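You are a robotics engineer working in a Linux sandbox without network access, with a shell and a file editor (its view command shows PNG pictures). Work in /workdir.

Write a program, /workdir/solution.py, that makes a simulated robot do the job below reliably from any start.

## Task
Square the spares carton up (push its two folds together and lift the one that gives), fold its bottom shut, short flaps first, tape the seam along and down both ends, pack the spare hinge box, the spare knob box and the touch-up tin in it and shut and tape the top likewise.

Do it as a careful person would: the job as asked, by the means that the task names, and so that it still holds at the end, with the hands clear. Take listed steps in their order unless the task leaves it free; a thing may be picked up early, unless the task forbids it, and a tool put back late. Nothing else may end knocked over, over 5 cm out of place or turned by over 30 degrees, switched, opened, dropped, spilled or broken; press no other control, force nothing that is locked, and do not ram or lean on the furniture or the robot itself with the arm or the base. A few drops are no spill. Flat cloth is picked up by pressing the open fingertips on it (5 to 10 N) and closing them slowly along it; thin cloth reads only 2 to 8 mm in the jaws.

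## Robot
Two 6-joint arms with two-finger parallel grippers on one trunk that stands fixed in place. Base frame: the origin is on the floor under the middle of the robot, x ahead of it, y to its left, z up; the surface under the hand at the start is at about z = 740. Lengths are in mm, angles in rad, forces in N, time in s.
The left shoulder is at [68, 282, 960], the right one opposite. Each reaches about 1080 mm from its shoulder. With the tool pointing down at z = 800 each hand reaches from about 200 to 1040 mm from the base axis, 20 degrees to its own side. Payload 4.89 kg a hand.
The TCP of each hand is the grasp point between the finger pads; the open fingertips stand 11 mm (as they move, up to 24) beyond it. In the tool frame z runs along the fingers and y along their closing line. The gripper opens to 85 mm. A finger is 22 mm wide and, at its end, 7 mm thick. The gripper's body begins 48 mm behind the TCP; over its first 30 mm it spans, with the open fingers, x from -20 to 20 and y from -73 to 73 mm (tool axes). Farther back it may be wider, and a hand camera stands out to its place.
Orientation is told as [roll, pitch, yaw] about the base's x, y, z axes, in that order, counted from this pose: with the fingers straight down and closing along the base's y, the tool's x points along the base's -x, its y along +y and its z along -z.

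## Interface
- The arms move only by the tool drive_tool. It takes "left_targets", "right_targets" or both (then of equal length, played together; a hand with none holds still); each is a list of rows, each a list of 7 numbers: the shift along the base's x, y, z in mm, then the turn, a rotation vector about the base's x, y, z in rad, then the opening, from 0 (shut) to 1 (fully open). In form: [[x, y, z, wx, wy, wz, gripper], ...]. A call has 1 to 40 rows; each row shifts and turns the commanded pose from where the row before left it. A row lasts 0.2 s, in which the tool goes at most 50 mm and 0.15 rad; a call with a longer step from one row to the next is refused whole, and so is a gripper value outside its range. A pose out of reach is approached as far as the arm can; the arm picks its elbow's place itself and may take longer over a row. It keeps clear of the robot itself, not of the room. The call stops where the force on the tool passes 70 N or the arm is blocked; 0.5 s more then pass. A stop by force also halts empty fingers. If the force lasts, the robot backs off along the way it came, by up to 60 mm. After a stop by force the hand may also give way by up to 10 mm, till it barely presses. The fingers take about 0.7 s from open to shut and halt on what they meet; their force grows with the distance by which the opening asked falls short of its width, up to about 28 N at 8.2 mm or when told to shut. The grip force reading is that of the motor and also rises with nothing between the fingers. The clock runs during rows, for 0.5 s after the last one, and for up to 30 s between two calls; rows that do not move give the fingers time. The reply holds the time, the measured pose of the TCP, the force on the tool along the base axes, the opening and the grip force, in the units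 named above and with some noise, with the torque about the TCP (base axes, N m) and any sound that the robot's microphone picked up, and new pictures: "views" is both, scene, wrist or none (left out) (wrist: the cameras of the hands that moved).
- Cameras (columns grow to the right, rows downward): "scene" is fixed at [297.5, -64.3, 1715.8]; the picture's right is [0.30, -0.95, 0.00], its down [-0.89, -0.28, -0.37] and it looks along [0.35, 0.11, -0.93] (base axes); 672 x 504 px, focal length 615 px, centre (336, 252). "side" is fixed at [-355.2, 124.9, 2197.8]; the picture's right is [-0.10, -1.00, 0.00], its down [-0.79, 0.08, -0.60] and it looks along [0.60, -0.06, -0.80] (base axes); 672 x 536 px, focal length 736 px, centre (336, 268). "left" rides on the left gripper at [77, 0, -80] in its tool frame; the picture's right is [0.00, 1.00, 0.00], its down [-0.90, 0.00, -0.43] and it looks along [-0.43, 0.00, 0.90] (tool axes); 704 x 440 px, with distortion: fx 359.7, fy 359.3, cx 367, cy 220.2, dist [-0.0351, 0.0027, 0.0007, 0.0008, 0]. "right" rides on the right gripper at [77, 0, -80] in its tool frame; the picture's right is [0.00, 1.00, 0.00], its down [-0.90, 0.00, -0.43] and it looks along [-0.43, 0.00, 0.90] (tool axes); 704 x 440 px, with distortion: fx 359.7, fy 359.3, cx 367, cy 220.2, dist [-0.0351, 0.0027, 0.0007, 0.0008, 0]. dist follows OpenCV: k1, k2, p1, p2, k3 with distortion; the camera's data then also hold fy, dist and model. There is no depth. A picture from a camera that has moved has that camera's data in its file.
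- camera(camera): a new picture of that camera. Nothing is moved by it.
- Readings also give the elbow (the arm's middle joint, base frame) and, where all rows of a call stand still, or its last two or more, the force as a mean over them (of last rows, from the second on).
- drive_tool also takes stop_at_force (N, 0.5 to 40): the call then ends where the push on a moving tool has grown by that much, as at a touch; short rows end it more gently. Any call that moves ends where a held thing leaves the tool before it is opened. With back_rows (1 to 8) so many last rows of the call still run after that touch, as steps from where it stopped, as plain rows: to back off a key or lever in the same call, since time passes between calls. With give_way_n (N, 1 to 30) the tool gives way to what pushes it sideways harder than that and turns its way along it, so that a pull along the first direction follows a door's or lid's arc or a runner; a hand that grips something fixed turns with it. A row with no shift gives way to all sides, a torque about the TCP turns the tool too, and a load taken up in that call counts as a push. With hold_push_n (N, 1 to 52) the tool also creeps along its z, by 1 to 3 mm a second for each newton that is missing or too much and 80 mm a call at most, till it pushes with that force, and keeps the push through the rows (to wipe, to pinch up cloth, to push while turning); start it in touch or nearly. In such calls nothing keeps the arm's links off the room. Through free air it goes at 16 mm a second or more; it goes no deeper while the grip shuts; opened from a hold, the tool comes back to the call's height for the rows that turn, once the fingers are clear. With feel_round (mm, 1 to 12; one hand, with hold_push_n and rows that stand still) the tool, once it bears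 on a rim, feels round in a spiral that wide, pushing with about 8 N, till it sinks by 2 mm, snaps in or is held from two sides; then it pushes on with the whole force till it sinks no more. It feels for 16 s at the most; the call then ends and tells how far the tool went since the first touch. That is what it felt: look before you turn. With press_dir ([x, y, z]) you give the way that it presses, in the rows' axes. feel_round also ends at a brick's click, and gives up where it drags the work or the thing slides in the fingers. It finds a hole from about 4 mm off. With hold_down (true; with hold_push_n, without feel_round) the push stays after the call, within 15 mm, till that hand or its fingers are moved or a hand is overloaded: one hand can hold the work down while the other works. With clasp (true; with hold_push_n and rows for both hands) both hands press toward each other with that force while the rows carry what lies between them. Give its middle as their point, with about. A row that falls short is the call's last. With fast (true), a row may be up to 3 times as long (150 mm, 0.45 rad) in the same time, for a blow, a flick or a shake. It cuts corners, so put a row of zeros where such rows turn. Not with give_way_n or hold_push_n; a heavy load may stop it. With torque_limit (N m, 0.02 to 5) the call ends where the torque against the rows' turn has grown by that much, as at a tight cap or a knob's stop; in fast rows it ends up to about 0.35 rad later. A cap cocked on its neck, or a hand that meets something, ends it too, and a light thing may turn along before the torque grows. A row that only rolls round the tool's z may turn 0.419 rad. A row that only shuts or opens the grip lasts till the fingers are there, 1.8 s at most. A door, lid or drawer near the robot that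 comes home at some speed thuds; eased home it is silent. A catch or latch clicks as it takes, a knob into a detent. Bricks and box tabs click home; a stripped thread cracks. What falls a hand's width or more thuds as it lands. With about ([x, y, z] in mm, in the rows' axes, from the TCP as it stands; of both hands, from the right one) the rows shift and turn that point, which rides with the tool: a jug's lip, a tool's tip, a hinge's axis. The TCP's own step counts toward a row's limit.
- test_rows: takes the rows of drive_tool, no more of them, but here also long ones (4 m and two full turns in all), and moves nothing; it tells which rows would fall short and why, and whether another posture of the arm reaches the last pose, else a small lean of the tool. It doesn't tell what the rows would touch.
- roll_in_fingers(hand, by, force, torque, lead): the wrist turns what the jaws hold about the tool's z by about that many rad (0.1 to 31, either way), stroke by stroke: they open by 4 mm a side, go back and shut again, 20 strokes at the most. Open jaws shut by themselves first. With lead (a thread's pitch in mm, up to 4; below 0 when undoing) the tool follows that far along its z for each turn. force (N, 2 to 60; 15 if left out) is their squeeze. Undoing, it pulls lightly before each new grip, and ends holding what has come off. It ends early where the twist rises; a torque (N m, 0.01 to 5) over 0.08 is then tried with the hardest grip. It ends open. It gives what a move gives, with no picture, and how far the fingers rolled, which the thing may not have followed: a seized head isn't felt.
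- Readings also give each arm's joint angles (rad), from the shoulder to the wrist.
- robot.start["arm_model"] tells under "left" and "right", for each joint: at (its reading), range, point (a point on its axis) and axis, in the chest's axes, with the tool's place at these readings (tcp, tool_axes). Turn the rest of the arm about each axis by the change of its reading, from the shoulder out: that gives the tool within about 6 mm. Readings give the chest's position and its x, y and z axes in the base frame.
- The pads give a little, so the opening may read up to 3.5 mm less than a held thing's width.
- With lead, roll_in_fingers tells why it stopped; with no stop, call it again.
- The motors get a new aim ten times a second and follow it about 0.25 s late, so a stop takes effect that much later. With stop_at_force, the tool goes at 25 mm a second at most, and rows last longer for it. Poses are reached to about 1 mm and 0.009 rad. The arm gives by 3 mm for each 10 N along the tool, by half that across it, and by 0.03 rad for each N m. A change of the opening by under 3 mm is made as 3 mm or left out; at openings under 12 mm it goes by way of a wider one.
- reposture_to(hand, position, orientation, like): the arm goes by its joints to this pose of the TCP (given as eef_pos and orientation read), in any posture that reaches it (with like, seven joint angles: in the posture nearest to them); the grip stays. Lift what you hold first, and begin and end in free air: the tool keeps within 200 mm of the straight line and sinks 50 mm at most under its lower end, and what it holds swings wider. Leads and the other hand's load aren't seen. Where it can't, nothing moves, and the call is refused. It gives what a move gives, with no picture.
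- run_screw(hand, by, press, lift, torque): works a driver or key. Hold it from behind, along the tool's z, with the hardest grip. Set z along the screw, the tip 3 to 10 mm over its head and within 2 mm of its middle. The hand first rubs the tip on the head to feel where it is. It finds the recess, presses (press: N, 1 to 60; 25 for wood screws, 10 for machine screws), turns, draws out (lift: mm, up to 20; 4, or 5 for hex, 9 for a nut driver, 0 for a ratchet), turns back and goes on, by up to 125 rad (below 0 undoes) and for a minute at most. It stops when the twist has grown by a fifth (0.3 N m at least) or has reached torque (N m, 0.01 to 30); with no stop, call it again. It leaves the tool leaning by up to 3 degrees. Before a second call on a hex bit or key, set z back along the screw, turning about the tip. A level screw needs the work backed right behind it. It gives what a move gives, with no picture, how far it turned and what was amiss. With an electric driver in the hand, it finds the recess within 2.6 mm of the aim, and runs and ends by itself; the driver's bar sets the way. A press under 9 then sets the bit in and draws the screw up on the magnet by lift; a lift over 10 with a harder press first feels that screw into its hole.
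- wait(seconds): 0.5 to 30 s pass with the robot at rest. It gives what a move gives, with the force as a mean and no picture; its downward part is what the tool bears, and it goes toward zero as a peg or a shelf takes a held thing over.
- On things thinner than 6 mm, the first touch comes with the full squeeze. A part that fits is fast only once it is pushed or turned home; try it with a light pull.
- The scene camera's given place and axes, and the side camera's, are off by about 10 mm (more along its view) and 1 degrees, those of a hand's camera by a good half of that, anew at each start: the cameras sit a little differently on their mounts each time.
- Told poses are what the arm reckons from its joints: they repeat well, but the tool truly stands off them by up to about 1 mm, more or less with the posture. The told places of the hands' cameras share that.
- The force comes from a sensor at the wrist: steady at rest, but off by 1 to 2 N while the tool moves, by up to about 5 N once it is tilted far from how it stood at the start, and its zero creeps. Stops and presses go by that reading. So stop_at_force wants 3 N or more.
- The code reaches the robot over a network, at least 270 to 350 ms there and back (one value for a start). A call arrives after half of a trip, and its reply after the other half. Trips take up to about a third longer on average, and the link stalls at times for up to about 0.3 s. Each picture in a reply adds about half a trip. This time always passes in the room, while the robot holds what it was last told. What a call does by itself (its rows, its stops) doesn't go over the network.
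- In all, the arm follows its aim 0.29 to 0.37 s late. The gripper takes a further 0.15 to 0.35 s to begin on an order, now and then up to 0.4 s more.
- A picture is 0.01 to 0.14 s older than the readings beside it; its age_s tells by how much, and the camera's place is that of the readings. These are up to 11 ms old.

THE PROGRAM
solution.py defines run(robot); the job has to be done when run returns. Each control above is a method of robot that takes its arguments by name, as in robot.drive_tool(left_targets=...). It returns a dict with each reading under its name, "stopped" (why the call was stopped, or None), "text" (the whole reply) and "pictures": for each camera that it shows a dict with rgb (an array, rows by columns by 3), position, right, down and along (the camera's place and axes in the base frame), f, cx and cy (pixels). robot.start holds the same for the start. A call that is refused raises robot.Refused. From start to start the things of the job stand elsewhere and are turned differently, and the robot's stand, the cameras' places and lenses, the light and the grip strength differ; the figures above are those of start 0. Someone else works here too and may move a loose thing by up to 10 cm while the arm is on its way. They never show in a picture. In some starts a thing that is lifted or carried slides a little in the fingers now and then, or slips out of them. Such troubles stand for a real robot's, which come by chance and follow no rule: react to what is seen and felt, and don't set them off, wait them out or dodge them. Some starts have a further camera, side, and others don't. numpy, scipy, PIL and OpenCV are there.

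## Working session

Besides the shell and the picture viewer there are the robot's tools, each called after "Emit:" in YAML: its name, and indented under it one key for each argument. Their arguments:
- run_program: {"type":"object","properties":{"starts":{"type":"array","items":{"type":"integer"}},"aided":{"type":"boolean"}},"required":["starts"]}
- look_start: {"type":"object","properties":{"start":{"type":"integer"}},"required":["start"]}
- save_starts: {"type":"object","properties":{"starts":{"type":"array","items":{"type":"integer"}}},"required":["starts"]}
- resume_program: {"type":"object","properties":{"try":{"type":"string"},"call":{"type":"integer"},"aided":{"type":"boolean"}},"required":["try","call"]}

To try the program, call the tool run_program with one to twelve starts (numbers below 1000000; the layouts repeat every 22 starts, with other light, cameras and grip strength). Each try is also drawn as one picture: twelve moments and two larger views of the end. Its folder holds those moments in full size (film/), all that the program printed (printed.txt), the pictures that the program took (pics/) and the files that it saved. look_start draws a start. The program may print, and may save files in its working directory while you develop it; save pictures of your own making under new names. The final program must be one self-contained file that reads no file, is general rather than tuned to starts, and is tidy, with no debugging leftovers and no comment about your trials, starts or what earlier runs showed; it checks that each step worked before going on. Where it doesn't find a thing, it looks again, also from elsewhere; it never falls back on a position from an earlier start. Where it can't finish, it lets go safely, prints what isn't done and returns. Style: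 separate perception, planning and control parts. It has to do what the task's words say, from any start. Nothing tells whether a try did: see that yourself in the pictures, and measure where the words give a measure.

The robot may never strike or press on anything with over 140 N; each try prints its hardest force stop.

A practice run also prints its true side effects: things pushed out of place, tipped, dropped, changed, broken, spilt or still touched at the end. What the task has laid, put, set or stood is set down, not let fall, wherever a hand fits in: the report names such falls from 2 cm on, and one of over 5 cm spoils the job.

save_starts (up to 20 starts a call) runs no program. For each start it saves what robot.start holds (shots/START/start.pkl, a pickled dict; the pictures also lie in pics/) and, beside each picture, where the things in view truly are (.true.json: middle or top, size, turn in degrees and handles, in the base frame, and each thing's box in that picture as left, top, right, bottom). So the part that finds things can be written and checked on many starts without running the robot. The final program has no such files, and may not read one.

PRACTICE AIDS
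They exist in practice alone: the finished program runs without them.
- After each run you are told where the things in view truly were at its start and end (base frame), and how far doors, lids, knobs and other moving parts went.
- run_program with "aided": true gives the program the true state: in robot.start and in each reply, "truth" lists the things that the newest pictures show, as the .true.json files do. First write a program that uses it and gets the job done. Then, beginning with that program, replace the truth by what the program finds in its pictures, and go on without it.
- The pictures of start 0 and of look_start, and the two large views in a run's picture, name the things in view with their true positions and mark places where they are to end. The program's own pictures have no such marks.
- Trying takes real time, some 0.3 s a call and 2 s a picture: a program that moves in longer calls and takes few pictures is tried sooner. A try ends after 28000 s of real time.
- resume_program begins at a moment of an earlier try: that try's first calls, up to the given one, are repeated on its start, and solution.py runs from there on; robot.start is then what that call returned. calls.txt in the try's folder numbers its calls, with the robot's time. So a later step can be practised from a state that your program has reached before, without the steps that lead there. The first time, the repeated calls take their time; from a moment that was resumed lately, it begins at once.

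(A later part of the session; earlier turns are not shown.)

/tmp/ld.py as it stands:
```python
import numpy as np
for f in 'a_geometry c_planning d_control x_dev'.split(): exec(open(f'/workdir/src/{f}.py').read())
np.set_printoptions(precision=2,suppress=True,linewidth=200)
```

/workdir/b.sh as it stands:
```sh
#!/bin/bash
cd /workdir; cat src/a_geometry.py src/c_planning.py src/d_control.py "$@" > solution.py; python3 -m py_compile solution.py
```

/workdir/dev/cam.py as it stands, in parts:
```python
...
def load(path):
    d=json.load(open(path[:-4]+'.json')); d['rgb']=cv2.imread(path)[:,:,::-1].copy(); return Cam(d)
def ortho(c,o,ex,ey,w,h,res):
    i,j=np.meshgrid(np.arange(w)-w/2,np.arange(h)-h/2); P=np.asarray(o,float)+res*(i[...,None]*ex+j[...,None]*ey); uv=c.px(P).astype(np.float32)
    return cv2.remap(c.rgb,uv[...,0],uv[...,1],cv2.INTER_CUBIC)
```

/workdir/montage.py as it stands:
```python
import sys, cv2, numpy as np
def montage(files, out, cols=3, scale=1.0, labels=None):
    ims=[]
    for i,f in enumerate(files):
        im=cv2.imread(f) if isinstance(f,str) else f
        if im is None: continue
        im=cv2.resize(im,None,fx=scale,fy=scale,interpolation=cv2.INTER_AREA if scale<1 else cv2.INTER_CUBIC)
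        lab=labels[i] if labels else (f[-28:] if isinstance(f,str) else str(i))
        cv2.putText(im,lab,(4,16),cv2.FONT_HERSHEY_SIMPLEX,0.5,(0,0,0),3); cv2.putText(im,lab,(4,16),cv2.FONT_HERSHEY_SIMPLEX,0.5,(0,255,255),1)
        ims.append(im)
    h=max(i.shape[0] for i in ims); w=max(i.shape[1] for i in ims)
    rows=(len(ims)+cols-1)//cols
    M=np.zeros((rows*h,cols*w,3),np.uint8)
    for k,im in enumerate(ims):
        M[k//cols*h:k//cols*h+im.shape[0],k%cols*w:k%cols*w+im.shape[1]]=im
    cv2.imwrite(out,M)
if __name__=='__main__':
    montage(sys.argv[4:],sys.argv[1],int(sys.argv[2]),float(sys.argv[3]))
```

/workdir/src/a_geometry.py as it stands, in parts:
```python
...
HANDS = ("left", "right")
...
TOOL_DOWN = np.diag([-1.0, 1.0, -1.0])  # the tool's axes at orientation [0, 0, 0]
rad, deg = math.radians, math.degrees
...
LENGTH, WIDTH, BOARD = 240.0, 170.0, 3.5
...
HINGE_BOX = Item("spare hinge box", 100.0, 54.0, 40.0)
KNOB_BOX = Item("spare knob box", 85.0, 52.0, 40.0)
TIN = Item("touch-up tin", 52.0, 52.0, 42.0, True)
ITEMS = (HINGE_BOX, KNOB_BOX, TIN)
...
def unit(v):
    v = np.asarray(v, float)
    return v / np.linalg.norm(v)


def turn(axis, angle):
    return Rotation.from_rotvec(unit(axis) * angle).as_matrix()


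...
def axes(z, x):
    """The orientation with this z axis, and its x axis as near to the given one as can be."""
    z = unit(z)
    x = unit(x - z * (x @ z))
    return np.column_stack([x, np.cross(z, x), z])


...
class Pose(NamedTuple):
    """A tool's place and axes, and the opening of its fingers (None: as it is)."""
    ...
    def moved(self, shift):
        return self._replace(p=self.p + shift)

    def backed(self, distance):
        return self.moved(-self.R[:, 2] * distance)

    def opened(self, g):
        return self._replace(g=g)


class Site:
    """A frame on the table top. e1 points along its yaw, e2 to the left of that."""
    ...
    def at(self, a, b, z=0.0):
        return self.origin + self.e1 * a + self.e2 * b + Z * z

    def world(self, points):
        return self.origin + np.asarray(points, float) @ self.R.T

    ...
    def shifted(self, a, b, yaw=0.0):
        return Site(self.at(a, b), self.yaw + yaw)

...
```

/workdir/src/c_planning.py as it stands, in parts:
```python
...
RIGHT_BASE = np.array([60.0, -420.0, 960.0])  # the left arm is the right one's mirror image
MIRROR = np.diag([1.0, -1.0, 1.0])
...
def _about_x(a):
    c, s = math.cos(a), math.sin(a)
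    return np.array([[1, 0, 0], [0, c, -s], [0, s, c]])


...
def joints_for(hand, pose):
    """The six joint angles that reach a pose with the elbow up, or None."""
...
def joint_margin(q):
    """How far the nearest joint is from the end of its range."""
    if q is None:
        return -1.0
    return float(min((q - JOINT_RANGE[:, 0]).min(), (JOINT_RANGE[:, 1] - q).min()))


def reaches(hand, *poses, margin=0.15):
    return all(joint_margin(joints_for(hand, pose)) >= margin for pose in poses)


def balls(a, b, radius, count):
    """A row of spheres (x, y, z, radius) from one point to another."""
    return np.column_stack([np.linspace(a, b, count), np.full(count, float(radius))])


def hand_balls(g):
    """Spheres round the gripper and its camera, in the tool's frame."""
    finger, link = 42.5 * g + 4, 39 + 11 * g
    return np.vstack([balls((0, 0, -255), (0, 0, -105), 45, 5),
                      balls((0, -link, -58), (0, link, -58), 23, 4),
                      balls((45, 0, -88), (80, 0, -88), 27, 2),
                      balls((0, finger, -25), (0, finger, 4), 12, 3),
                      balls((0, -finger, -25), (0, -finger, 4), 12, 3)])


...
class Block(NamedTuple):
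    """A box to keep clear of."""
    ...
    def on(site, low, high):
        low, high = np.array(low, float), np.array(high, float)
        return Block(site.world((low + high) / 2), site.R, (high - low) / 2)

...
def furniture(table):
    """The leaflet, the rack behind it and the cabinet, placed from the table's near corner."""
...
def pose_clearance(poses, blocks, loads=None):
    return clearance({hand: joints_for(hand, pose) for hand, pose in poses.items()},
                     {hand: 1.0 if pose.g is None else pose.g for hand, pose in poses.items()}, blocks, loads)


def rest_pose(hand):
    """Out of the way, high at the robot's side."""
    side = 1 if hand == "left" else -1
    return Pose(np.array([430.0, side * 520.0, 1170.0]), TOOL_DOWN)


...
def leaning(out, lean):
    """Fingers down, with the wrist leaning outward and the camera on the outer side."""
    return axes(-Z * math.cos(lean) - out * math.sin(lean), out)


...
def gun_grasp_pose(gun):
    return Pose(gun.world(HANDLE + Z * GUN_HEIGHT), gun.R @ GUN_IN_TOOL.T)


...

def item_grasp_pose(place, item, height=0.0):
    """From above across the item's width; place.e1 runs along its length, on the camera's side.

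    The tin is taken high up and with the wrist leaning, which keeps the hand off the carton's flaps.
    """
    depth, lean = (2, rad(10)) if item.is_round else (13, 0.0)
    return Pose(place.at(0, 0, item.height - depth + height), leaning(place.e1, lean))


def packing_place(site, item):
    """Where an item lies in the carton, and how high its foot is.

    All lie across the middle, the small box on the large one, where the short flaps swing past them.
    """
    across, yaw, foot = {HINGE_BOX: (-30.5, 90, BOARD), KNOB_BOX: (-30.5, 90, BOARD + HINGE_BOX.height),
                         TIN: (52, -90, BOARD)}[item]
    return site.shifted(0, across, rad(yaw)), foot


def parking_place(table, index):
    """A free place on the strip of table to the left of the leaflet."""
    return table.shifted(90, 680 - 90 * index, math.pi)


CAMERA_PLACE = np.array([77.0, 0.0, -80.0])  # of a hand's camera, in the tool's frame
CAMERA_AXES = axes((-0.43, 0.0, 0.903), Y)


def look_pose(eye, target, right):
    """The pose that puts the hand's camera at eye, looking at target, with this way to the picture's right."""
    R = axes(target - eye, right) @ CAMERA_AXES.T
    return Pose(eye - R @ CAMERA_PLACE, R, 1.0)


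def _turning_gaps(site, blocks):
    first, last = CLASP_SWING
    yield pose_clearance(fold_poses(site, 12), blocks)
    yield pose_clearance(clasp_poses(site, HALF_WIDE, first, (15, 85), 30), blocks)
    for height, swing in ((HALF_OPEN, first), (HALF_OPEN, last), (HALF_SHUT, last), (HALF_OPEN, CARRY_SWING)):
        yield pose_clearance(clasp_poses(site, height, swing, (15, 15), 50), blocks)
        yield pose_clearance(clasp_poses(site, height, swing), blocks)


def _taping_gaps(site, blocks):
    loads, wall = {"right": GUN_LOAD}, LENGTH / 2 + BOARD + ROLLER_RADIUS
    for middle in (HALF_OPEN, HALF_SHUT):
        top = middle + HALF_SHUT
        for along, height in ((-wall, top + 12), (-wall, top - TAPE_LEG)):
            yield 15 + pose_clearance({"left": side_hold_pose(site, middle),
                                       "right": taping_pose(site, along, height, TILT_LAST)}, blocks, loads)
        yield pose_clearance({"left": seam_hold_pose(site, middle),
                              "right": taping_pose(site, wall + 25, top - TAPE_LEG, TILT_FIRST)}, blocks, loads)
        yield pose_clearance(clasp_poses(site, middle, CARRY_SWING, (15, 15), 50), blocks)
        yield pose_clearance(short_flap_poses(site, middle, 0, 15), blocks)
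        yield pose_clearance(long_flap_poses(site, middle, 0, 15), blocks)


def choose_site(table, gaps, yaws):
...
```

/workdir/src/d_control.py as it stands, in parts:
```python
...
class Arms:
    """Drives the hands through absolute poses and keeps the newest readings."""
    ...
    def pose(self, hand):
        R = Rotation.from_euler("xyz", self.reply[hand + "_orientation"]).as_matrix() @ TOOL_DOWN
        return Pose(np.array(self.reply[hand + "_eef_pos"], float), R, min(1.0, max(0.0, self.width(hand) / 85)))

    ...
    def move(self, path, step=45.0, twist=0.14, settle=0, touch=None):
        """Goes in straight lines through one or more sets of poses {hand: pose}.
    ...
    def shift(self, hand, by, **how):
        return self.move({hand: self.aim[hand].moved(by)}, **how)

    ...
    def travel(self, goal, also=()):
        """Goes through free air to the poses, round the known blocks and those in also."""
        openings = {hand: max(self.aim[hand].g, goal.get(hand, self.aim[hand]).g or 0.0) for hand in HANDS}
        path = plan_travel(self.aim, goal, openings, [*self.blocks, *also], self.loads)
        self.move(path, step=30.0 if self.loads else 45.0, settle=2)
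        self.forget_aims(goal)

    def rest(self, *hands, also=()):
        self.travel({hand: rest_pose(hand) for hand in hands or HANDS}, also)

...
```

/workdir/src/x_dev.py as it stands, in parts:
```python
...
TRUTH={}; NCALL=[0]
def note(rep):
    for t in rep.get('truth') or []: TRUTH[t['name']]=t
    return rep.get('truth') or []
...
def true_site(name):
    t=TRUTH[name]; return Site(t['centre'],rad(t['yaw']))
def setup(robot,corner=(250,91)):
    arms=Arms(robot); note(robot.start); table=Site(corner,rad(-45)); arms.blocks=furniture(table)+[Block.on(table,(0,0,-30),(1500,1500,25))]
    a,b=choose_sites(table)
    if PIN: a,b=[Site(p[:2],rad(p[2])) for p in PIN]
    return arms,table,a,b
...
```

View /workdir/v/a.png

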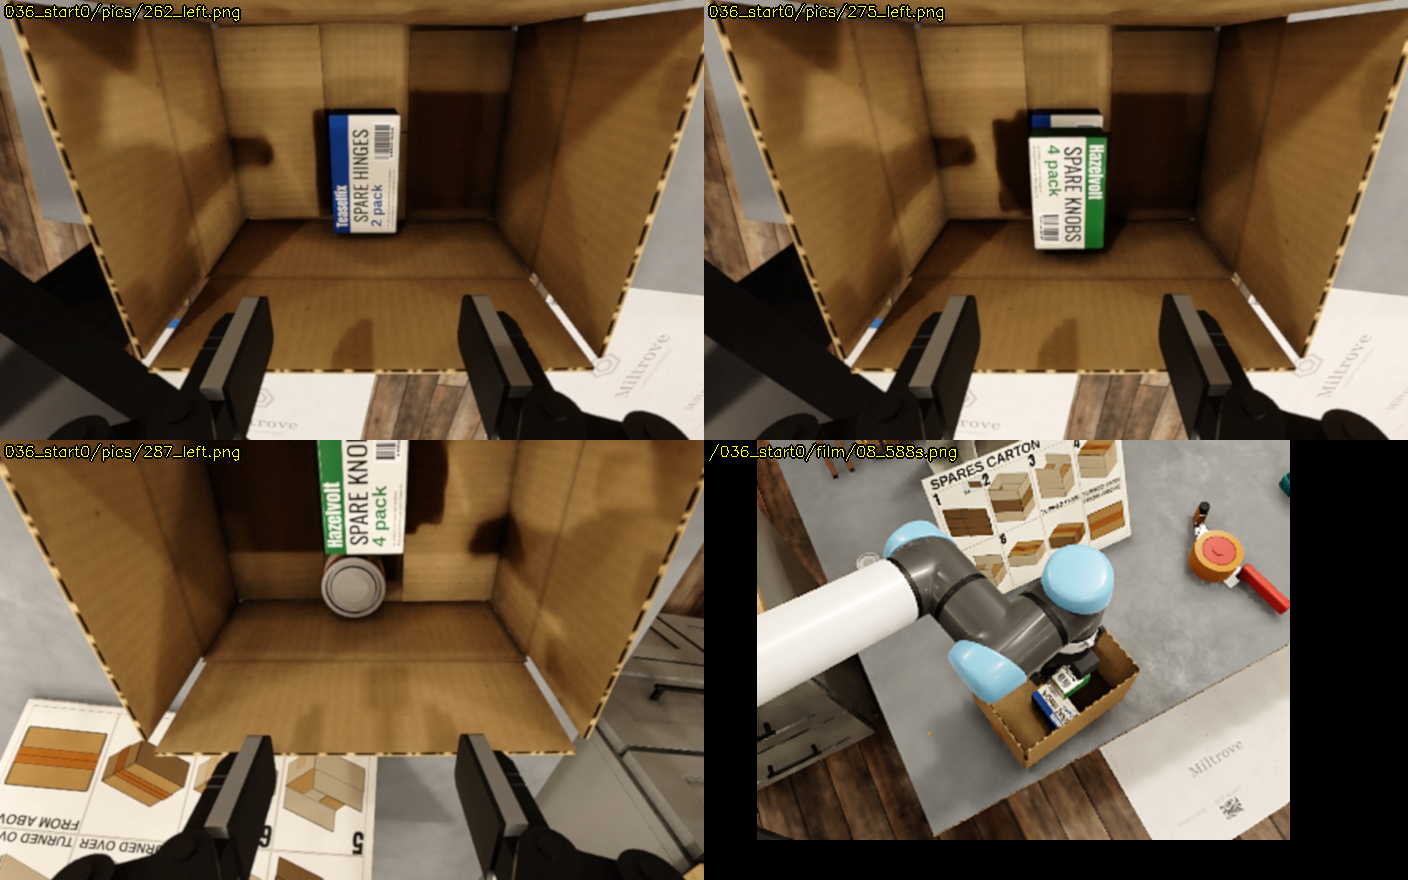

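```bash
cd /workdir && cat > dev/f10.py <<'EOF'
def run(robot):
    arms,table,A,B=setup(robot)
    L=Pose(np.array([600,120,1000.]),TOOL_DOWN,0.6)
    arms.travel({'left':L,'right':look_pose(np.array([600,-170,1130.]),np.array([600,120,1100.]),X)})
    robot.camera(camera='right'); print(arms.pose('left'))
    L=Pose(np.array([600,120,1000.]),turn(Z,rad(-90))@TOOL_DOWN,0.6)
    arms.travel({'left':L})
    robot.camera(camera='right'); print(arms.pose('left'))
    L=Pose(np.array([600,120,1000.]),turn(Z,rad(90))@TOOL_DOWN,0.6)
    arms.travel({'left':L})
    robot.camera(camera='right'); print(arms.pose('left'))
EOF
./b.sh src/x_dev.py dev/f10.py; cat > /tmp/m.py <<'EOF'
exec(open('/tmp/ld.py').read())
for e in [(600,-170,1130),(600,-170,1200),(650,-150,1220),(520,-150,1220)]:
  for r in (X,-X,Z,-Z):
    print(e,r,joint_margin(joints_for('right',look_pose(np.array(e,float),np.array([600,120,1100.]),r))))
EOF
python3 /tmp/m.py
```

```text
(600, -170, 1130) [1. 0. 0.] 0.2667537491724399
(600, -170, 1130) [-1. -0. -0.] 0.4983796656593658
(600, -170, 1130) [0. 0. 1.] 0.4004890164889873
(600, -170, 1130) [-0. -0. -1.] 0.41382403552059793
(600, -170, 1200) [1. 0. 0.] 0.08114295602483253
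(600, -170, 1200) [-1. -0. -0.] 0.7314680120618994
(600, -170, 1200) [0. 0. 1.] 0.48715355230906116
(600, -170, 1200) [-0. -0. -1.] 0.516683907236374
(650, -150, 1220) [1. 0. 0.] 0.140904708712494
(650, -150, 1220) [-1. -0. -0.] 0.8080031250919364
(650, -150, 1220) [0. 0. 1.] 0.3636433687339754
(650, -150, 1220) [-0. -0. -1.] 0.43082922522174344
(520, -150, 1220) [1. 0. 0.] 0.004866503752646079
(520, -150, 1220) [-1. -0. -0.] 0.925877206558124
(520, -150, 1220) [0. 0. 1.] 0.3591856649931814
(520, -150, 1220) [-0. -0. -1.] 0.6450132547479042
```

```bash
cd /workdir && sed -i 's/np.array(\[600,120,1100.\]),X)/np.array([600,120,1100.]),-X)/' dev/f10.py && ./b.sh src/x_dev.py dev/f10.py
```

```text
(no output)
```

Emit:
run_program:
  starts: [0]
  aided: true

```text
start 0: the program ran to its end; ended at 20 s after 6 calls; force stops 0; side effects: none; picture: runs/037_start0/film.png
truly, at the start (base frame, mm): spares carton middle [661.0, -25.0, 742.0], turned -45.0 degrees; spare hinge box middle [373.0, 82.0, 760.0], turned -129.0 degrees; spares carton inside top [630.0, -56.0, 828.0], turned -45.0 degrees; spare knob box middle [511.0, 282.0, 760.0], turned -81.0 degrees; touch-up tin middle [511.0, 137.0, 761.0], turned 68.0 degrees; spares carton back bottom flap middle [715.0, -211.0, 752.0], turned to 0.0 degrees (shut 90.0, open 0.0); spares carton back wall middle [781.0, -145.0, 752.0], turned to 178.0 degrees (shut 90.0, open 0.0); spares carton front bottom flap middle [595.0, -91.0, 742.0], turned to 0.0 degrees (shut 90.0, open 0.0); spares carton left bottom flap middle [573.0, -64.0, 749.0], turned to 0.0 degrees (shut 90.0, open 0.0); spares carton back top flap middle [848.0, -79.0, 752.0], turned to 0.0 degrees (shut 90.0,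 open 0.0); spares carton left wall middle [636.0, 0.0, 749.0], turned to 2.0 degrees (shut 90.0, open 0.0); red tape gun middle [976.0, -327.0, 769.0], turned 55.0 degrees; spares carton front top flap middle [727.0, 42.0, 742.0], turned to 0.0 degrees (shut 90.0, open 0.0); spares carton left top flap middle [700.0, 64.0, 749.0], turned to 0.0 degrees (shut 90.0, open 0.0)
truly, at the end (base frame, mm): spares carton middle [661.0, -25.0, 742.0], turned -45.0 degrees; spare hinge box middle [373.0, 82.0, 760.0], turned -129.0 degrees; spares carton inside top [630.0, -56.0, 828.0], turned -45.0 degrees; spare knob box middle [511.0, 282.0, 760.0], turned -81.0 degrees; touch-up tin middle [511.0, 137.0, 761.0], turned 68.0 degrees; spares carton left top flap middle [700.0, 64.0, 749.0], turned to 0.0 degrees (shut 90.0, open 0.0); spares carton left wall middle [636.0, 0.0, 749.0], turned to 2.0 degrees (shut 90.0, open 0.0); spares carton front top flap middle [727.0, 42.0, 742.0], turned to 0.0 degrees (shut 90.0, open 0.0); spares carton left bottom flap middle [573.0, -64.0, 749.0], turned to 0.0 degrees (shut 90.0, open 0.0); spares carton front bottom flap middle [595.0, -91.0, 742.0], turned to 0.0 degrees (shut 90.0, open 0.0); carton leaflet middle [925.0, 119.0, 873.0], turned -45.0 degrees; spares carton back top flap middle [848.0, -79.0, 752.0], turned to 0.0 degrees (shut 90.0, open 0.0); spares carton back wall middle [781.0, -145.0, 752.0], turned to 178.0 degrees (shut 90.0, open 0.0); spares carton back bottom flap middle [715.0, -211.0, 752.0], turned to 0.0 degrees (shut 90.0, open 0.0)
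truly, parts that move: spares carton back bottom flap turns from 90 (shut) to 0 (open) degrees: 0 at the start, 0 to 0 on the way, 0 at the end; spares carton back wall turns from 90 (shut) to 0 (open) degrees: 178 at the start, 178 to 178 on the way, 178 at the end; spares carton front bottom flap turns from 90 (shut) to 0 (open) degrees: 0 at the start, 0 to 0 on the way, 0 at the end; spares carton left bottom flap turns from 90 (shut) to 0 (open) degrees: 0 at the start, 0 to 0 on the way, 0 at the end; spares carton back top flap turns from 90 (shut) to 0 (open) degrees: 0 at the start, 0 to 0 on the way, 0 at the end; spares carton left wall turns from 90 (shut) to 0 (open) degrees: 2 at the start, 2 to 2 on the way, 2 at the end; spares carton front top flap turns from 90 (shut) to 0 (open) degrees: 0 at the start, 0 to 0 on the way, 0 at the end; spares carton left top flap turns from 90 (shut) to 0 (open) degrees: 0 at the start, 0 to 0 on the way, 0 at the end
Pose(p=array([ 600.8,  119.9, 1000.1]), R=array([[-1.,  0.,  0.],
       [ 0.,  1.,  0.],
       [ 0.,  0., -1.]]), g=0.6011764705882353)
Pose(p=array([ 598.9,  120.3, 1000.2]), R=array([[-0.,  1., -0.],
       [ 1.,  0., -0.],
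       [-0., -0., -1.]]), g=0.6011764705882353)
Pose(p=array([ 598.7,  120. , 1000.4]), R=array([[-0., -1.,  0.],
       [-1.,  0.,  0.],
       [-0.,  0., -1.]]), g=0.6011764705882353)
```

```bash
cd /workdir && cat > /tmp/m.py <<'EOF'
exec(open('/tmp/ld.py').read()); import json,glob
exec(open('/workdir/dev/cam.py').read())
out=[]
for f in sorted(glob.glob('runs/037_start0/pics/*right.png'))[-3:]:
    c=load(f); im=ortho(c,(600,120,1110),X,-Z,520,600,0.5)[:,:,::-1].copy()
    im=np.clip(255*(im/255.)**0.6,0,255).astype(np.uint8)
    for k in range(-120,121,20):
        cv2.line(im,(260+2*k,0),(260+2*k,600),(0,255,255),1) if k%40==0 else None
        cv2.putText(im,str(k),(260+2*k-10,12),0,.35,(0,0,255))
    for z in range(-20,260,20):
        y=int(300-2*(z-110)); cv2.line(im,(0,y),(15,y),(0,255,255),1); cv2.putText(im,str(z),(16,y+4),0,.35,(0,0,255))
    out.append(im)
cv2.imwrite('v/a.png',np.hstack(out))
EOF
python3 /tmp/m.py
```

```text
(no output)
```

View /workdir/v/a.png

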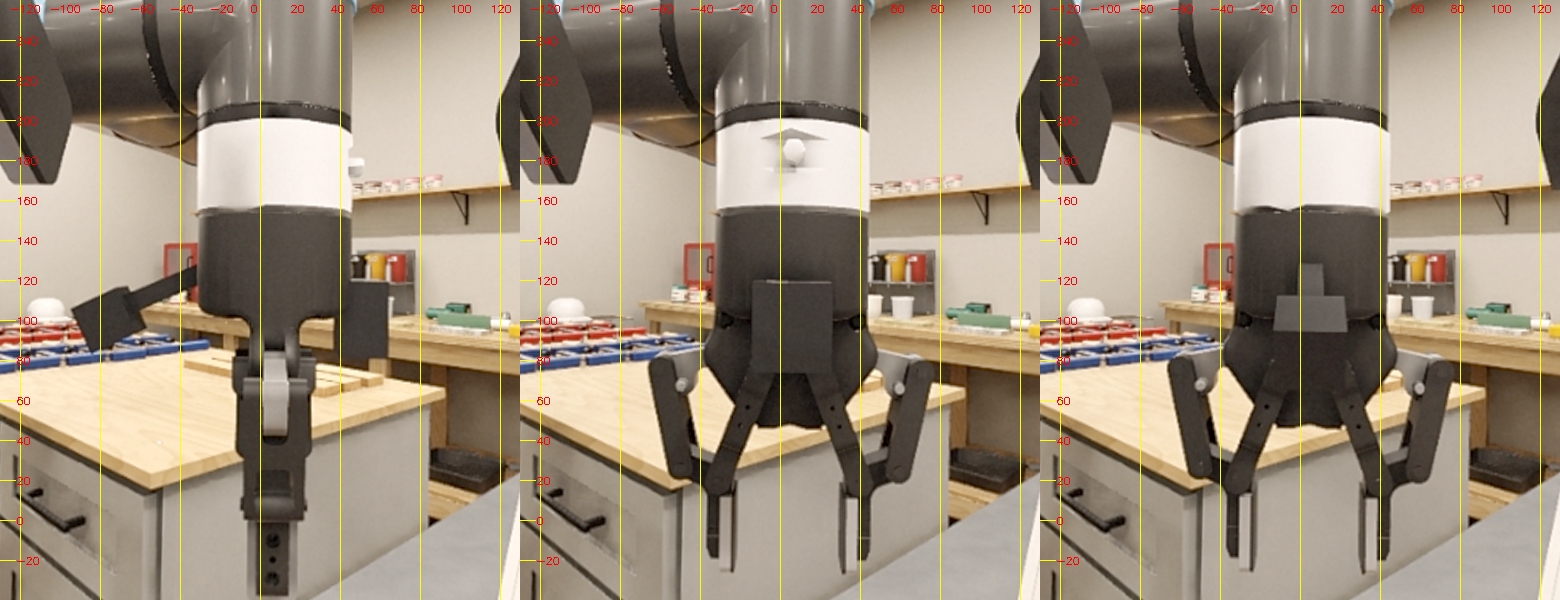

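```bash
cd /workdir
python3 - <<'EOF'
p='src/c_planning.py'; s=open(p).read()
s=s.replace('''    return np.vstack([balls((0, 0, -255), (0, 0, -105), 45, 5),
                      balls((0, -link, -58), (0, link, -58), 23, 4),
                      balls((45, 0, -88), (80, 0, -88), 27, 2),
''','''    return np.vstack([balls((0, 0, -255), (0, 0, -115), 43, 5),
                      balls((0, -link, -58), (0, link, -58), 23, 4),
                      balls((-38, 0, -100), (80, 0, -100), 26, 4),
''')
a=s.index('def item_grasp_pose'); b=s.index('def parking_place')
s=s[:a]+'''def item_grasp_pose(place, item, height=0.0):
    """From above across the item's width; place.e1 runs along its length, on the camera's side.

    A box is taken off its middle and the tin with a leaning wrist, so that the hand fits between the long flaps.
    """
    aside, depth, lean = (0, 2, rad(19)) if item.is_round else (10, 13, 0.0)
    return Pose(place.at(aside, 0, item.height - depth + height), leaning(place.e1, lean))


def packing_place(site, item):
    """Where an item lies in the carton, and how high its foot is.

    All lie across the middle, the small box on the large one, where the short flaps swing past them.
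    """
    across, yaw, foot = {HINGE_BOX: (-31.5, 90, BOARD), KNOB_BOX: (-31.5, 90, BOARD + HINGE_BOX.height),
                         TIN: (53, -90, BOARD)}[item]
    return site.shifted(0, across, rad(yaw)), foot


'''+s[b:]
open(p,'w').write(s)
EOF
cat > /tmp/m.py <<'EOF'
exec(open('/tmp/ld.py').read()); import pickle,json
lay=pickle.load(open('/tmp/lay.pkl','rb')); print(type(lay), lay[0] if isinstance(lay,list) else list(lay.items())[0])
print(open('gunpos.json').read())
EOF
python3 /tmp/m.py; cp /tmp/lay.pkl /tmp/ld.py dev/; python3 -c "import cv2; print(cv2.__version__, hasattr(cv2,'SIFT_create'))"; nproc; python3 montage.py v/a.png 4 0.6 shots/{1,2,3,4,5,6,7,8,9,10,11,12}/pics/*scene.png
```

```text
<class 'dict'> (0, (array([248.26, 104.3 ]), {'name': 'spares carton', 'centre': [661.0, -25.0, 742.0], 'size': [240.0, 101.0, 4.0], 'yaw': -45.0, 'tilt': 0, 'foot_top_z': [740.0, 743.0], 'box': [104, 119, 184, 183]}, {'spares carton': {'name': 'spares carton', 'centre': [661.0, -25.0, 742.0], 'size': [240.0, 101.0, 4.0], 'yaw': -45.0, 'tilt': 0, 'foot_top_z': [740.0, 743.0], 'box': [104, 119, 184, 183]}, 'spare hinge box': {'name': 'spare hinge box', 'centre': [373.0, 82.0, 760.0], 'size': [100.0, 54.0, 40.0], 'yaw': -129.0, 'tilt': 0, 'foot_top_z': [740.0, 780.0], 'box': [112, -17, 163, 5]}, 'spares carton inside': {'name': 'spares carton inside', 'top': [630.0, -56.0, 828.0], 'size': [228.0, 158.0], 'yaw': -45.0}, 'spare knob box': {'name': 'spare knob box', 'centre': [511.0, 282.0, 760.0], 'size': [85.0, 52.0, 40.0], 'yaw': -81.0, 'tilt': 0, 'foot_top_z': [740.0, 780.0], 'box': [282, 59, 377, 128]}, 'touch-up tin': {'name': 'touch-up tin', 'centre': [511.0, 137.0, 761.0], 'size': [52.0, 52.0, 42.0], 'yaw': 68.0, 'tilt': 0, 'foot_top_z': [740.0, 782.0], 'box':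 [156, 65, 225, 123]}, 'spares carton back bottom flap': {'name': 'spares carton back bottom flap', 'centre': [715.0, -211.0, 752.0], 'handles': [[718.0, -263.0, 752.0]], 'moves': 'turns', 'axis': [0.71, -0.71, 0.0], 'pivot': [745.0, -181.0, 752.0], 'now': 0.0, 'shut_open': [90.0, 0.0], 'box': [-7, 191, 38, 292]}, 'spares carton back wall': {'name': 'spares carton back wall', 'centre': [781.0, -145.0, 752.0], 'moves': 'turns', 'axis': [-0.71, -0.71, 0.0], 'pivot': [866.0, -230.0, 750.0], 'now': 178.0, 'shut_open': [90.0, 0.0], 'box': [-7, 220, 112, 363]}, 'spares carton front bottom flap': {'name': 'spares carton front bottom flap', 'centre': [595.0, -91.0, 742.0], 'handles': [[543.0, -88.0, 742.0]], 'moves': 'turns', 'axis': [-0.71, 0.71, 0.0], 'pivot': [625.0, -61.0, 742.0], 'now': 0.0, 'shut_open': [90.0, 0.0], 'box': [-7, 65, 106, 220]}, 'spares carton left bottom flap': {'name': 'spares carton left bottom flap', 'centre': [573.0, -64.0, 749.0], 'handles': [[567.0, -107.0, 750.0]], 'moves': 'turns', 'axis': [0.71, -0.71, 0.03], 'pivot': [603.0, -33.0, 749.0], 'now': 0.0, 'shut_open': [90.0, 0.0], 'box': [-7, 68, 107, 221]}, 'spares carton back top flap': {'name': 'spares carton back top flap', 'centre': [848.0, -79.0, 752.0], 'handles': [[872.0, -54.0, 752.0]], 'moves': 'turns', 'axis': [-0.71, 0.71, 0.0], 'pivot': [817.0, -109.0, 752.0], 'now': 0.0, 'shut_open': [90.0, 0.0], 'box': [39, 270, 167, 390]}, 'spares carton left wall': {'name': 'spares carton left wall', 'centre': [636.0, 0.0, 749.0], 'moves': 'turns', 'axis': [-0.71, -0.71, 0.0], 'pivot': [696.0, -60.0, 750.0], 'now': 2.0, 'shut_open': [90.0, 0.0], 'box': [41, 123, 179, 267]}, 'red tape gun': {'name': 'red tape gun', 'centre': [976.0, -327.0, 769.0], 'size': [307.0, 125.0, 58.0], 'yaw': 55.0, 'tilt': 0,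 'foot_top_z': [740.0, 798.0], 'handles': [[936.0, -413.0, 769.0]], 'box': [-5, 372, 69, 455]}, 'spares carton front top flap': {'name': 'spares carton front top flap', 'centre': [727.0, 42.0, 742.0], 'handles': [[752.0, 66.0, 742.0]], 'moves': 'turns', 'axis': [0.71, -0.71, 0.0], 'pivot': [697.0, 11.0, 742.0], 'now': 0.0, 'shut_open': [90.0, 0.0], 'box': [111, 182, 239, 306]}, 'spares carton left top flap': {'name': 'spares carton left top flap', 'centre': [700.0, 64.0, 749.0], 'handles': [[724.0, 88.0, 749.0]], 'moves': 'turns', 'axis': [-0.71, 0.71, -0.03], 'pivot': [669.0, 33.0, 749.0], 'now': 0.0, 'shut_open': [90.0, 0.0], 'box': [109, 182, 235, 304]}}))
{"0": [980.1109348250245, -317.8386758513172, 769.0], "1": [933.5784667067137, -428.68008405624124, 769.0], "2": [1011.4228750063669, -422.23583083718404, 769.0], "3": [1015.6174524602916, -503.1873848224533, 769.0], "4": [1016.4422722719133, -500.6703596869928, 769.0], "5": [1039.8064235778006, -464.2479321771473, 769.0], "6": [1051.5505608609642, -384.57599513804064, 769.0], "7": [1011.7581422272622, -360.6379374373098, 769.0], "8": [1048.8871842477897, -394.74779019744096, 769.0], "9": [1042.8098559359635, -465.7291245404854, 769.0], "10": [1016.6394148689619, -423.55824756241856, 769.0], "12": [1122.3094116169677, -387.6106557534796, 769.0], "13": [1030.7101124371682, -393.46200131921796, 769.0], "14": [1044.590782965382, -389.60691257566873, 769.0], "15": [1079.051791102613, -434.5226483284157, 769.0], "16": [1073.6660570823344, -509.3550293881681, 769.0], "17": [1079.4775432210372, -417.083679895313, 769.0], "18": [1101.696174172435, -427.95170649693546, 769.0], "19": [1104.8447300052321, -426.1488065861423, 769.0], "20": [1000.5163914577678, -435.6085704488397, 769.0], "21": [1044.993539045798, -398.1062932082743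, 769.0]}
4.12.0 True
2
```

View /workdir/v/a.png

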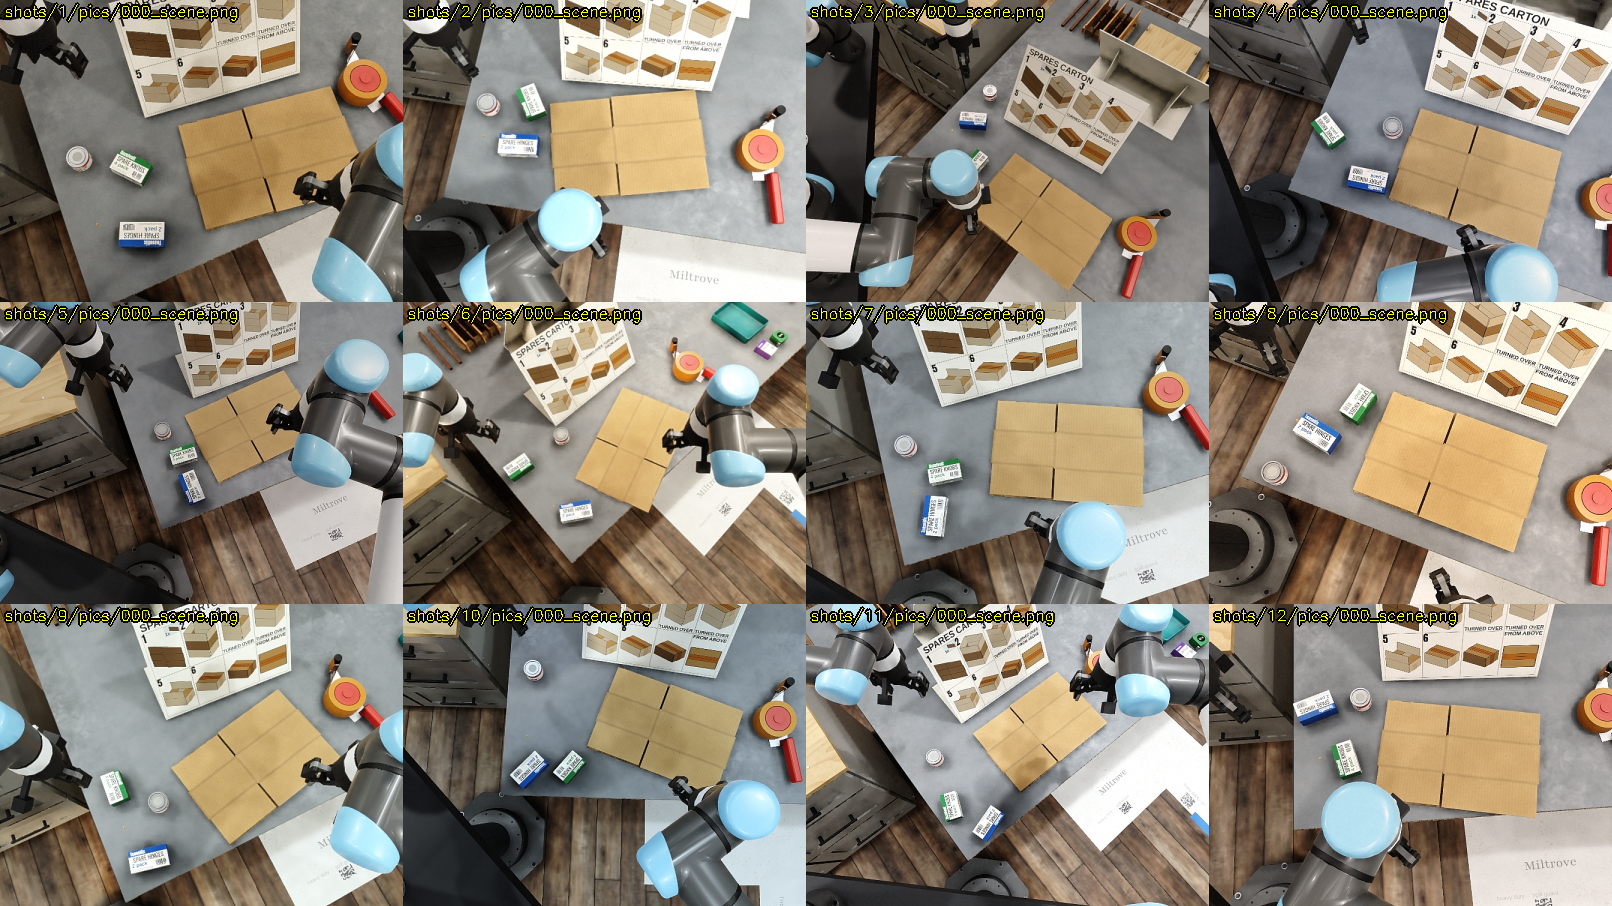

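```bash
cd /workdir && cat > /tmp/m.py <<'EOF'
exec(open('/tmp/ld.py').read()); import pickle,json
lay=pickle.load(open('/tmp/lay.pkl','rb')); gp=json.load(open('gunpos.json'))
def view_pose(eye,target,right):
    R=axes(target-eye,right)@_about_x(rad(-11))@CAMERA_AXES.T
    return Pose(eye-R@CAMERA_PLACE,R,1.0)
p=view_pose(np.array([600,0,1200.]),np.array([600,0,740.]),Y); print(p)
spots={'left':[((150,150,500),(170,220,0)),((330,40,360),(430,390,130)),((150,130,400),(400,380,110)),((500,110,420),(400,380,100)),((380,230,500),(400,330,50))],
 'right':[((760,130,500),(790,200,0)),((480,20,360),(440,390,130)),((720,130,400),(470,380,110)),((330,110,420),(450,380,100)),((470,230,500),(450,330,50))]}
for hand in HANDS:
  other=[h for h in HANDS if h!=hand][0]
  for e,t in spots[hand]:
    row=[]
    for roll in range(-180,180,30):
        g=[]
        for k,(c,_,_) in lay.items():
            T=Site(c,rad(-45)); eye,tar=T.world(e),T.world(t)
            right=turn(tar-eye,rad(roll))@(-T.e1)
            g.append(pose_clearance({hand:view_pose(eye,tar,right),other:rest_pose(other)},furniture(T)))
        row.append(int(min(g)))
    print(hand,e,row)
print(list(range(-180,180,30)))
EOF
python3 /tmp/m.py
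```

```text
Pose(p=array([ 654.58,    0.  , 1103.3 ]), R=array([[-0.97,  0.  , -0.25],
       [ 0.  ,  1.  ,  0.  ],
       [ 0.25,  0.  , -0.97]]), g=1.0)
left (150, 150, 500) [42, 47, 12, 11, 57, 57, 57, 57, -150, -150, -150, 46]
left (330, 40, 360) [4, 13, -12, 38, 39, 40, 7, -150, -150, -150, -150, -150]
left (150, 130, 400) [40, 35, -5, 52, 57, 57, 57, 49, 46, 45, 42, 40]
left (500, 110, 420) [-150, -150, -150, -150, -150, -150, -150, -150, -150, -150, -150, -150]
left (380, 230, 500) [-150, -150, 8, 22, -150, -150, -150, -150, -150, -150, -150, -150]
right (760, 130, 500) [-150, 26, -13, -150, -150, -150, -150, -150, -150, -150, -150, -150]
right (480, 20, 360) [42, -12, 38, 57, 57, 57, 57, 57, 57, 57, 53, 41]
right (720, 130, 400) [47, 57, -7, 25, -150, -150, -150, -150, -150, -150, -150, -150]
right (330, 110, 420) [33, -13, 57, 57, 57, 57, 57, 57, 57, 57, 57, 57]
right (470, 230, 500) [57, -11, 39, 57, -150, -150, -150, -150, -150, -150, -150, 57]
[-180, -150, -120, -90, -60, -30, 0, 30, 60, 90, 120, 150]
```

```bash
cd /workdir && python3 - <<'EOF'
s=open('/tmp/m.py').read()
a=s.index("spots="); b=s.index("for hand in HANDS:")
L='(400,380,110)'; R='(450,380,110)'
s=s[:a]+f"""spots={{'left':[((130,120,440),(170,200,0)),((110,150,320),{L}),((290,20,290),{L}),((300,170,400),{L}),((410,40,300),{L}),((200,90,400),{L})],
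 'right':[((740,100,400),(800,200,0)),((270,110,340),{R}),((450,10,290),{R}),((470,170,420),{R}),((660,100,320),{R}),((360,70,400),{R})]}}
"""+s[b:]
open('/tmp/m.py','w').write(s)
EOF
python3 /tmp/m.py
```

```text
Pose(p=array([ 654.58,    0.  , 1103.3 ]), R=array([[-0.97,  0.  , -0.25],
       [ 0.  ,  1.  ,  0.  ],
       [ 0.25,  0.  , -0.97]]), g=1.0)
left (130, 120, 440) [42, 49, 16, 5, 57, 57, 57, 57, 57, 51, 45, 42]
left (110, 150, 320) [47, 7, 30, 40, 47, 57, 57, 51, 45, 43, 42, 39]
left (290, 20, 290) [-5, -4, -5, 25, 38, 39, 42, 9, -150, -150, -150, -150]
left (300, 170, 400) [48, 42, -13, 49, 57, 57, 57, -150, -150, -150, -150, 24]
left (410, 40, 300) [-150, -150, 6, -10, 35, -150, -150, -150, -150, -150, -150, -150]
left (200, 90, 400) [34, 40, -13, 43, 49, 49, 46, 47, 44, 39, 34, 29]
right (740, 100, 400) [57, 39, -12, 57, 33, -150, -150, -150, -150, -150, -150, 45]
right (270, 110, 340) [20, 8, 56, 52, 48, 50, 56, 57, 57, 57, 57, 56]
right (450, 10, 290) [23, -9, 41, 45, 57, 57, 57, 57, 57, 57, 40, 30]
right (470, 170, 420) [57, -11, 44, 57, 57, 57, 26, -150, 27, 57, 57, 57]
right (660, 100, 320) [38, 48, -13, 21, 57, 57, -150, -150, -150, -150, -150, 41]
right (360, 70, 400) [35, -12, 57, 57, 57, 57, 57, 57, 57, 57, 57, 57]
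[-180, -150, -120, -90, -60, -30, 0, 30, 60, 90, 120, 150]
```

```bash
cd /workdir && python3 - <<'EOF'
p='src/c_planning.py'; s=open(p).read()
a=s.index('CAMERA_PLACE ='); b=s.index('def _turning_gaps')
s=s[:a]+'''CAMERA_PLACE = np.array([77.0, 0.0, -80.0])  # of a hand's camera, in the tool's frame
CLEAR_SIGHT = axes((-0.25, 0.0, 0.968), Y)  # the line of sight that passes well over the fingers


def look_pose(eye, target, right):
    """The pose that puts the hand's camera at eye, looking at target, with this way to the picture's right."""
    R = axes(target - eye, right) @ CLEAR_SIGHT.T
    return Pose(eye - R @ CAMERA_PLACE, R, 1.0)


def overhead_poses(hand, target, distance, right):
    """Poses that look down on a point: from straight above, then from farther and farther toward the shoulder."""
    shoulder = MIRROR @ RIGHT_BASE if hand == "left" else RIGHT_BASE
    home = unit((shoulder - target) * (1, 1, 0))
    for slant in np.radians([0, 8, 16, 24, 32, 40]):
        eye = target + distance * (Z * math.cos(slant) + home * math.sin(slant))
        for roll in (0, 180, 30, -30, 150, -150):
            yield look_pose(eye, target, turn(Z, rad(roll)) @ right)


def survey_poses(hand, table):
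    """Views of the leaflet and the table round it from all sides, with the wrist rolled this way and that."""
    leaflet = (420, 380, 110)
    spots = {"left": [((130, 120, 440), (170, 200, 0), 0), ((110, 150, 320), leaflet, 90), ((200, 90, 400), leaflet, 30),
                      ((290, 20, 290), leaflet, 0), ((410, 40, 300), leaflet, -60), ((300, 170, 400), leaflet, -90)],
             "right": [((740, 100, 400), (800, 200, 0), -60), ((660, 100, 320), leaflet, -45), ((470, 170, 420), leaflet, -90),
                       ((450, 10, 290), leaflet, 0), ((270, 110, 340), leaflet, 30), ((360, 70, 400), leaflet, 90)]}
    for eye, target, roll in spots[hand]:
        eye, target = table.world(eye), table.world(target)
        yield look_pose(eye, target, turn(target - eye, rad(roll)) @ -table.e1)


'''+s[b:]
open(p,'w').write(s)
EOF
cat >> src/x_dev.py <<'EOF'
import pickle
LOG=[]
def keep(robot,cam,tag):
    r=robot.camera(camera=cam); p=dict(r['pictures'][cam]); p['png']=cv2.imencode('.png',np.asarray(p.pop('rgb'))[:,:,::-1])[1]
    LOG.append(dict(tag=tag,cam=cam,pic=p,truth=note(r),read={k:v for k,v in r.items() if k not in('pictures','truth','text')})); return r
def dump(): pickle.dump(LOG,open('log.pkl','wb'))
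def first_free(arms,hand,poses):
    for pose in poses:
        if pose_clearance({**arms.aim,hand:pose},arms.blocks)>20: return pose
EOF
python3 - <<'EOF'
import pickle,json
lay=pickle.load(open('/tmp/lay.pkl','rb'))
tab={tuple(int(v) for v in t['centre'][:2]):tuple(int(v) for v in c) for c,t,_ in lay.values()}
open('/workdir/dev/corners.py','w').write('CORNERS=%r\n'%tab)
EOF
cat > dev/f11.py <<'EOF'
def run(robot):
    note(robot.start); c=np.array(TRUTH['spares carton']['centre'][:2]); corner=min(CORNERS.items(),key=lambda kv:np.linalg.norm(c-kv[0]))[1]
    arms=Arms(robot); table=Site(corner,rad(-45))
    arms.move({h:arms.aim[h].moved(Z*(1150-arms.aim[h].p[2])) for h in HANDS})
    arms.blocks=furniture(table)+[Block.on(table,(0,0,-30),(1500,1500,25))]
    arms.rest(); keep(robot,'scene','rest')
    try: keep(robot,'side','rest')
    except Exception as e: print('no side')
    for hand in ('right','left'):
        for i,pose in enumerate(survey_poses(hand,table)):
            if first_free(arms,hand,[pose]) is None: print('skip',hand,i); continue
            arms.travel({hand:pose}); keep(robot,hand,'survey%d'%i)
        if hand=='right':
            gun=true_site('red tape gun')
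            pose=first_free(arms,'right',overhead_poses('right',gun.at(-30,0,45),260,gun.e1)); arms.travel({'right':pose}); keep(robot,'right','gun over')
            pose=gun_grasp_pose(gun).backed(90).opened(.6)
            if reaches('right',pose,margin=.1): arms.travel({'right':pose}); keep(robot,'right','gun near'); arms.shift('right',Z*100)
            arms.rest('right')
    flat=true_site('spares carton').shifted(85,0)
    arms.travel({'left':first_free(arms,'left',overhead_poses('left',flat.at(0,0,8),440,-flat.e1))}); keep(robot,'left','flat')
    for item in ITEMS:
        p=true_site(item.name)
        if item.is_round: p=Site(p.origin,table.yaw+math.pi)
        poses=[item_grasp_pose(q,item).moved(Z*80).opened(1.0) for q in (p,p.shifted(0,0,math.pi))]
        pose=max(poses,key=lambda q:pose_clearance({'left':q},arms.blocks[:-1]))
        arms.travel({'left':pose}); keep(robot,'left',item.name)
    dump()
EOF
./b.sh src/x_dev.py dev/corners.py dev/f11.py
```

```text
(no output)
```

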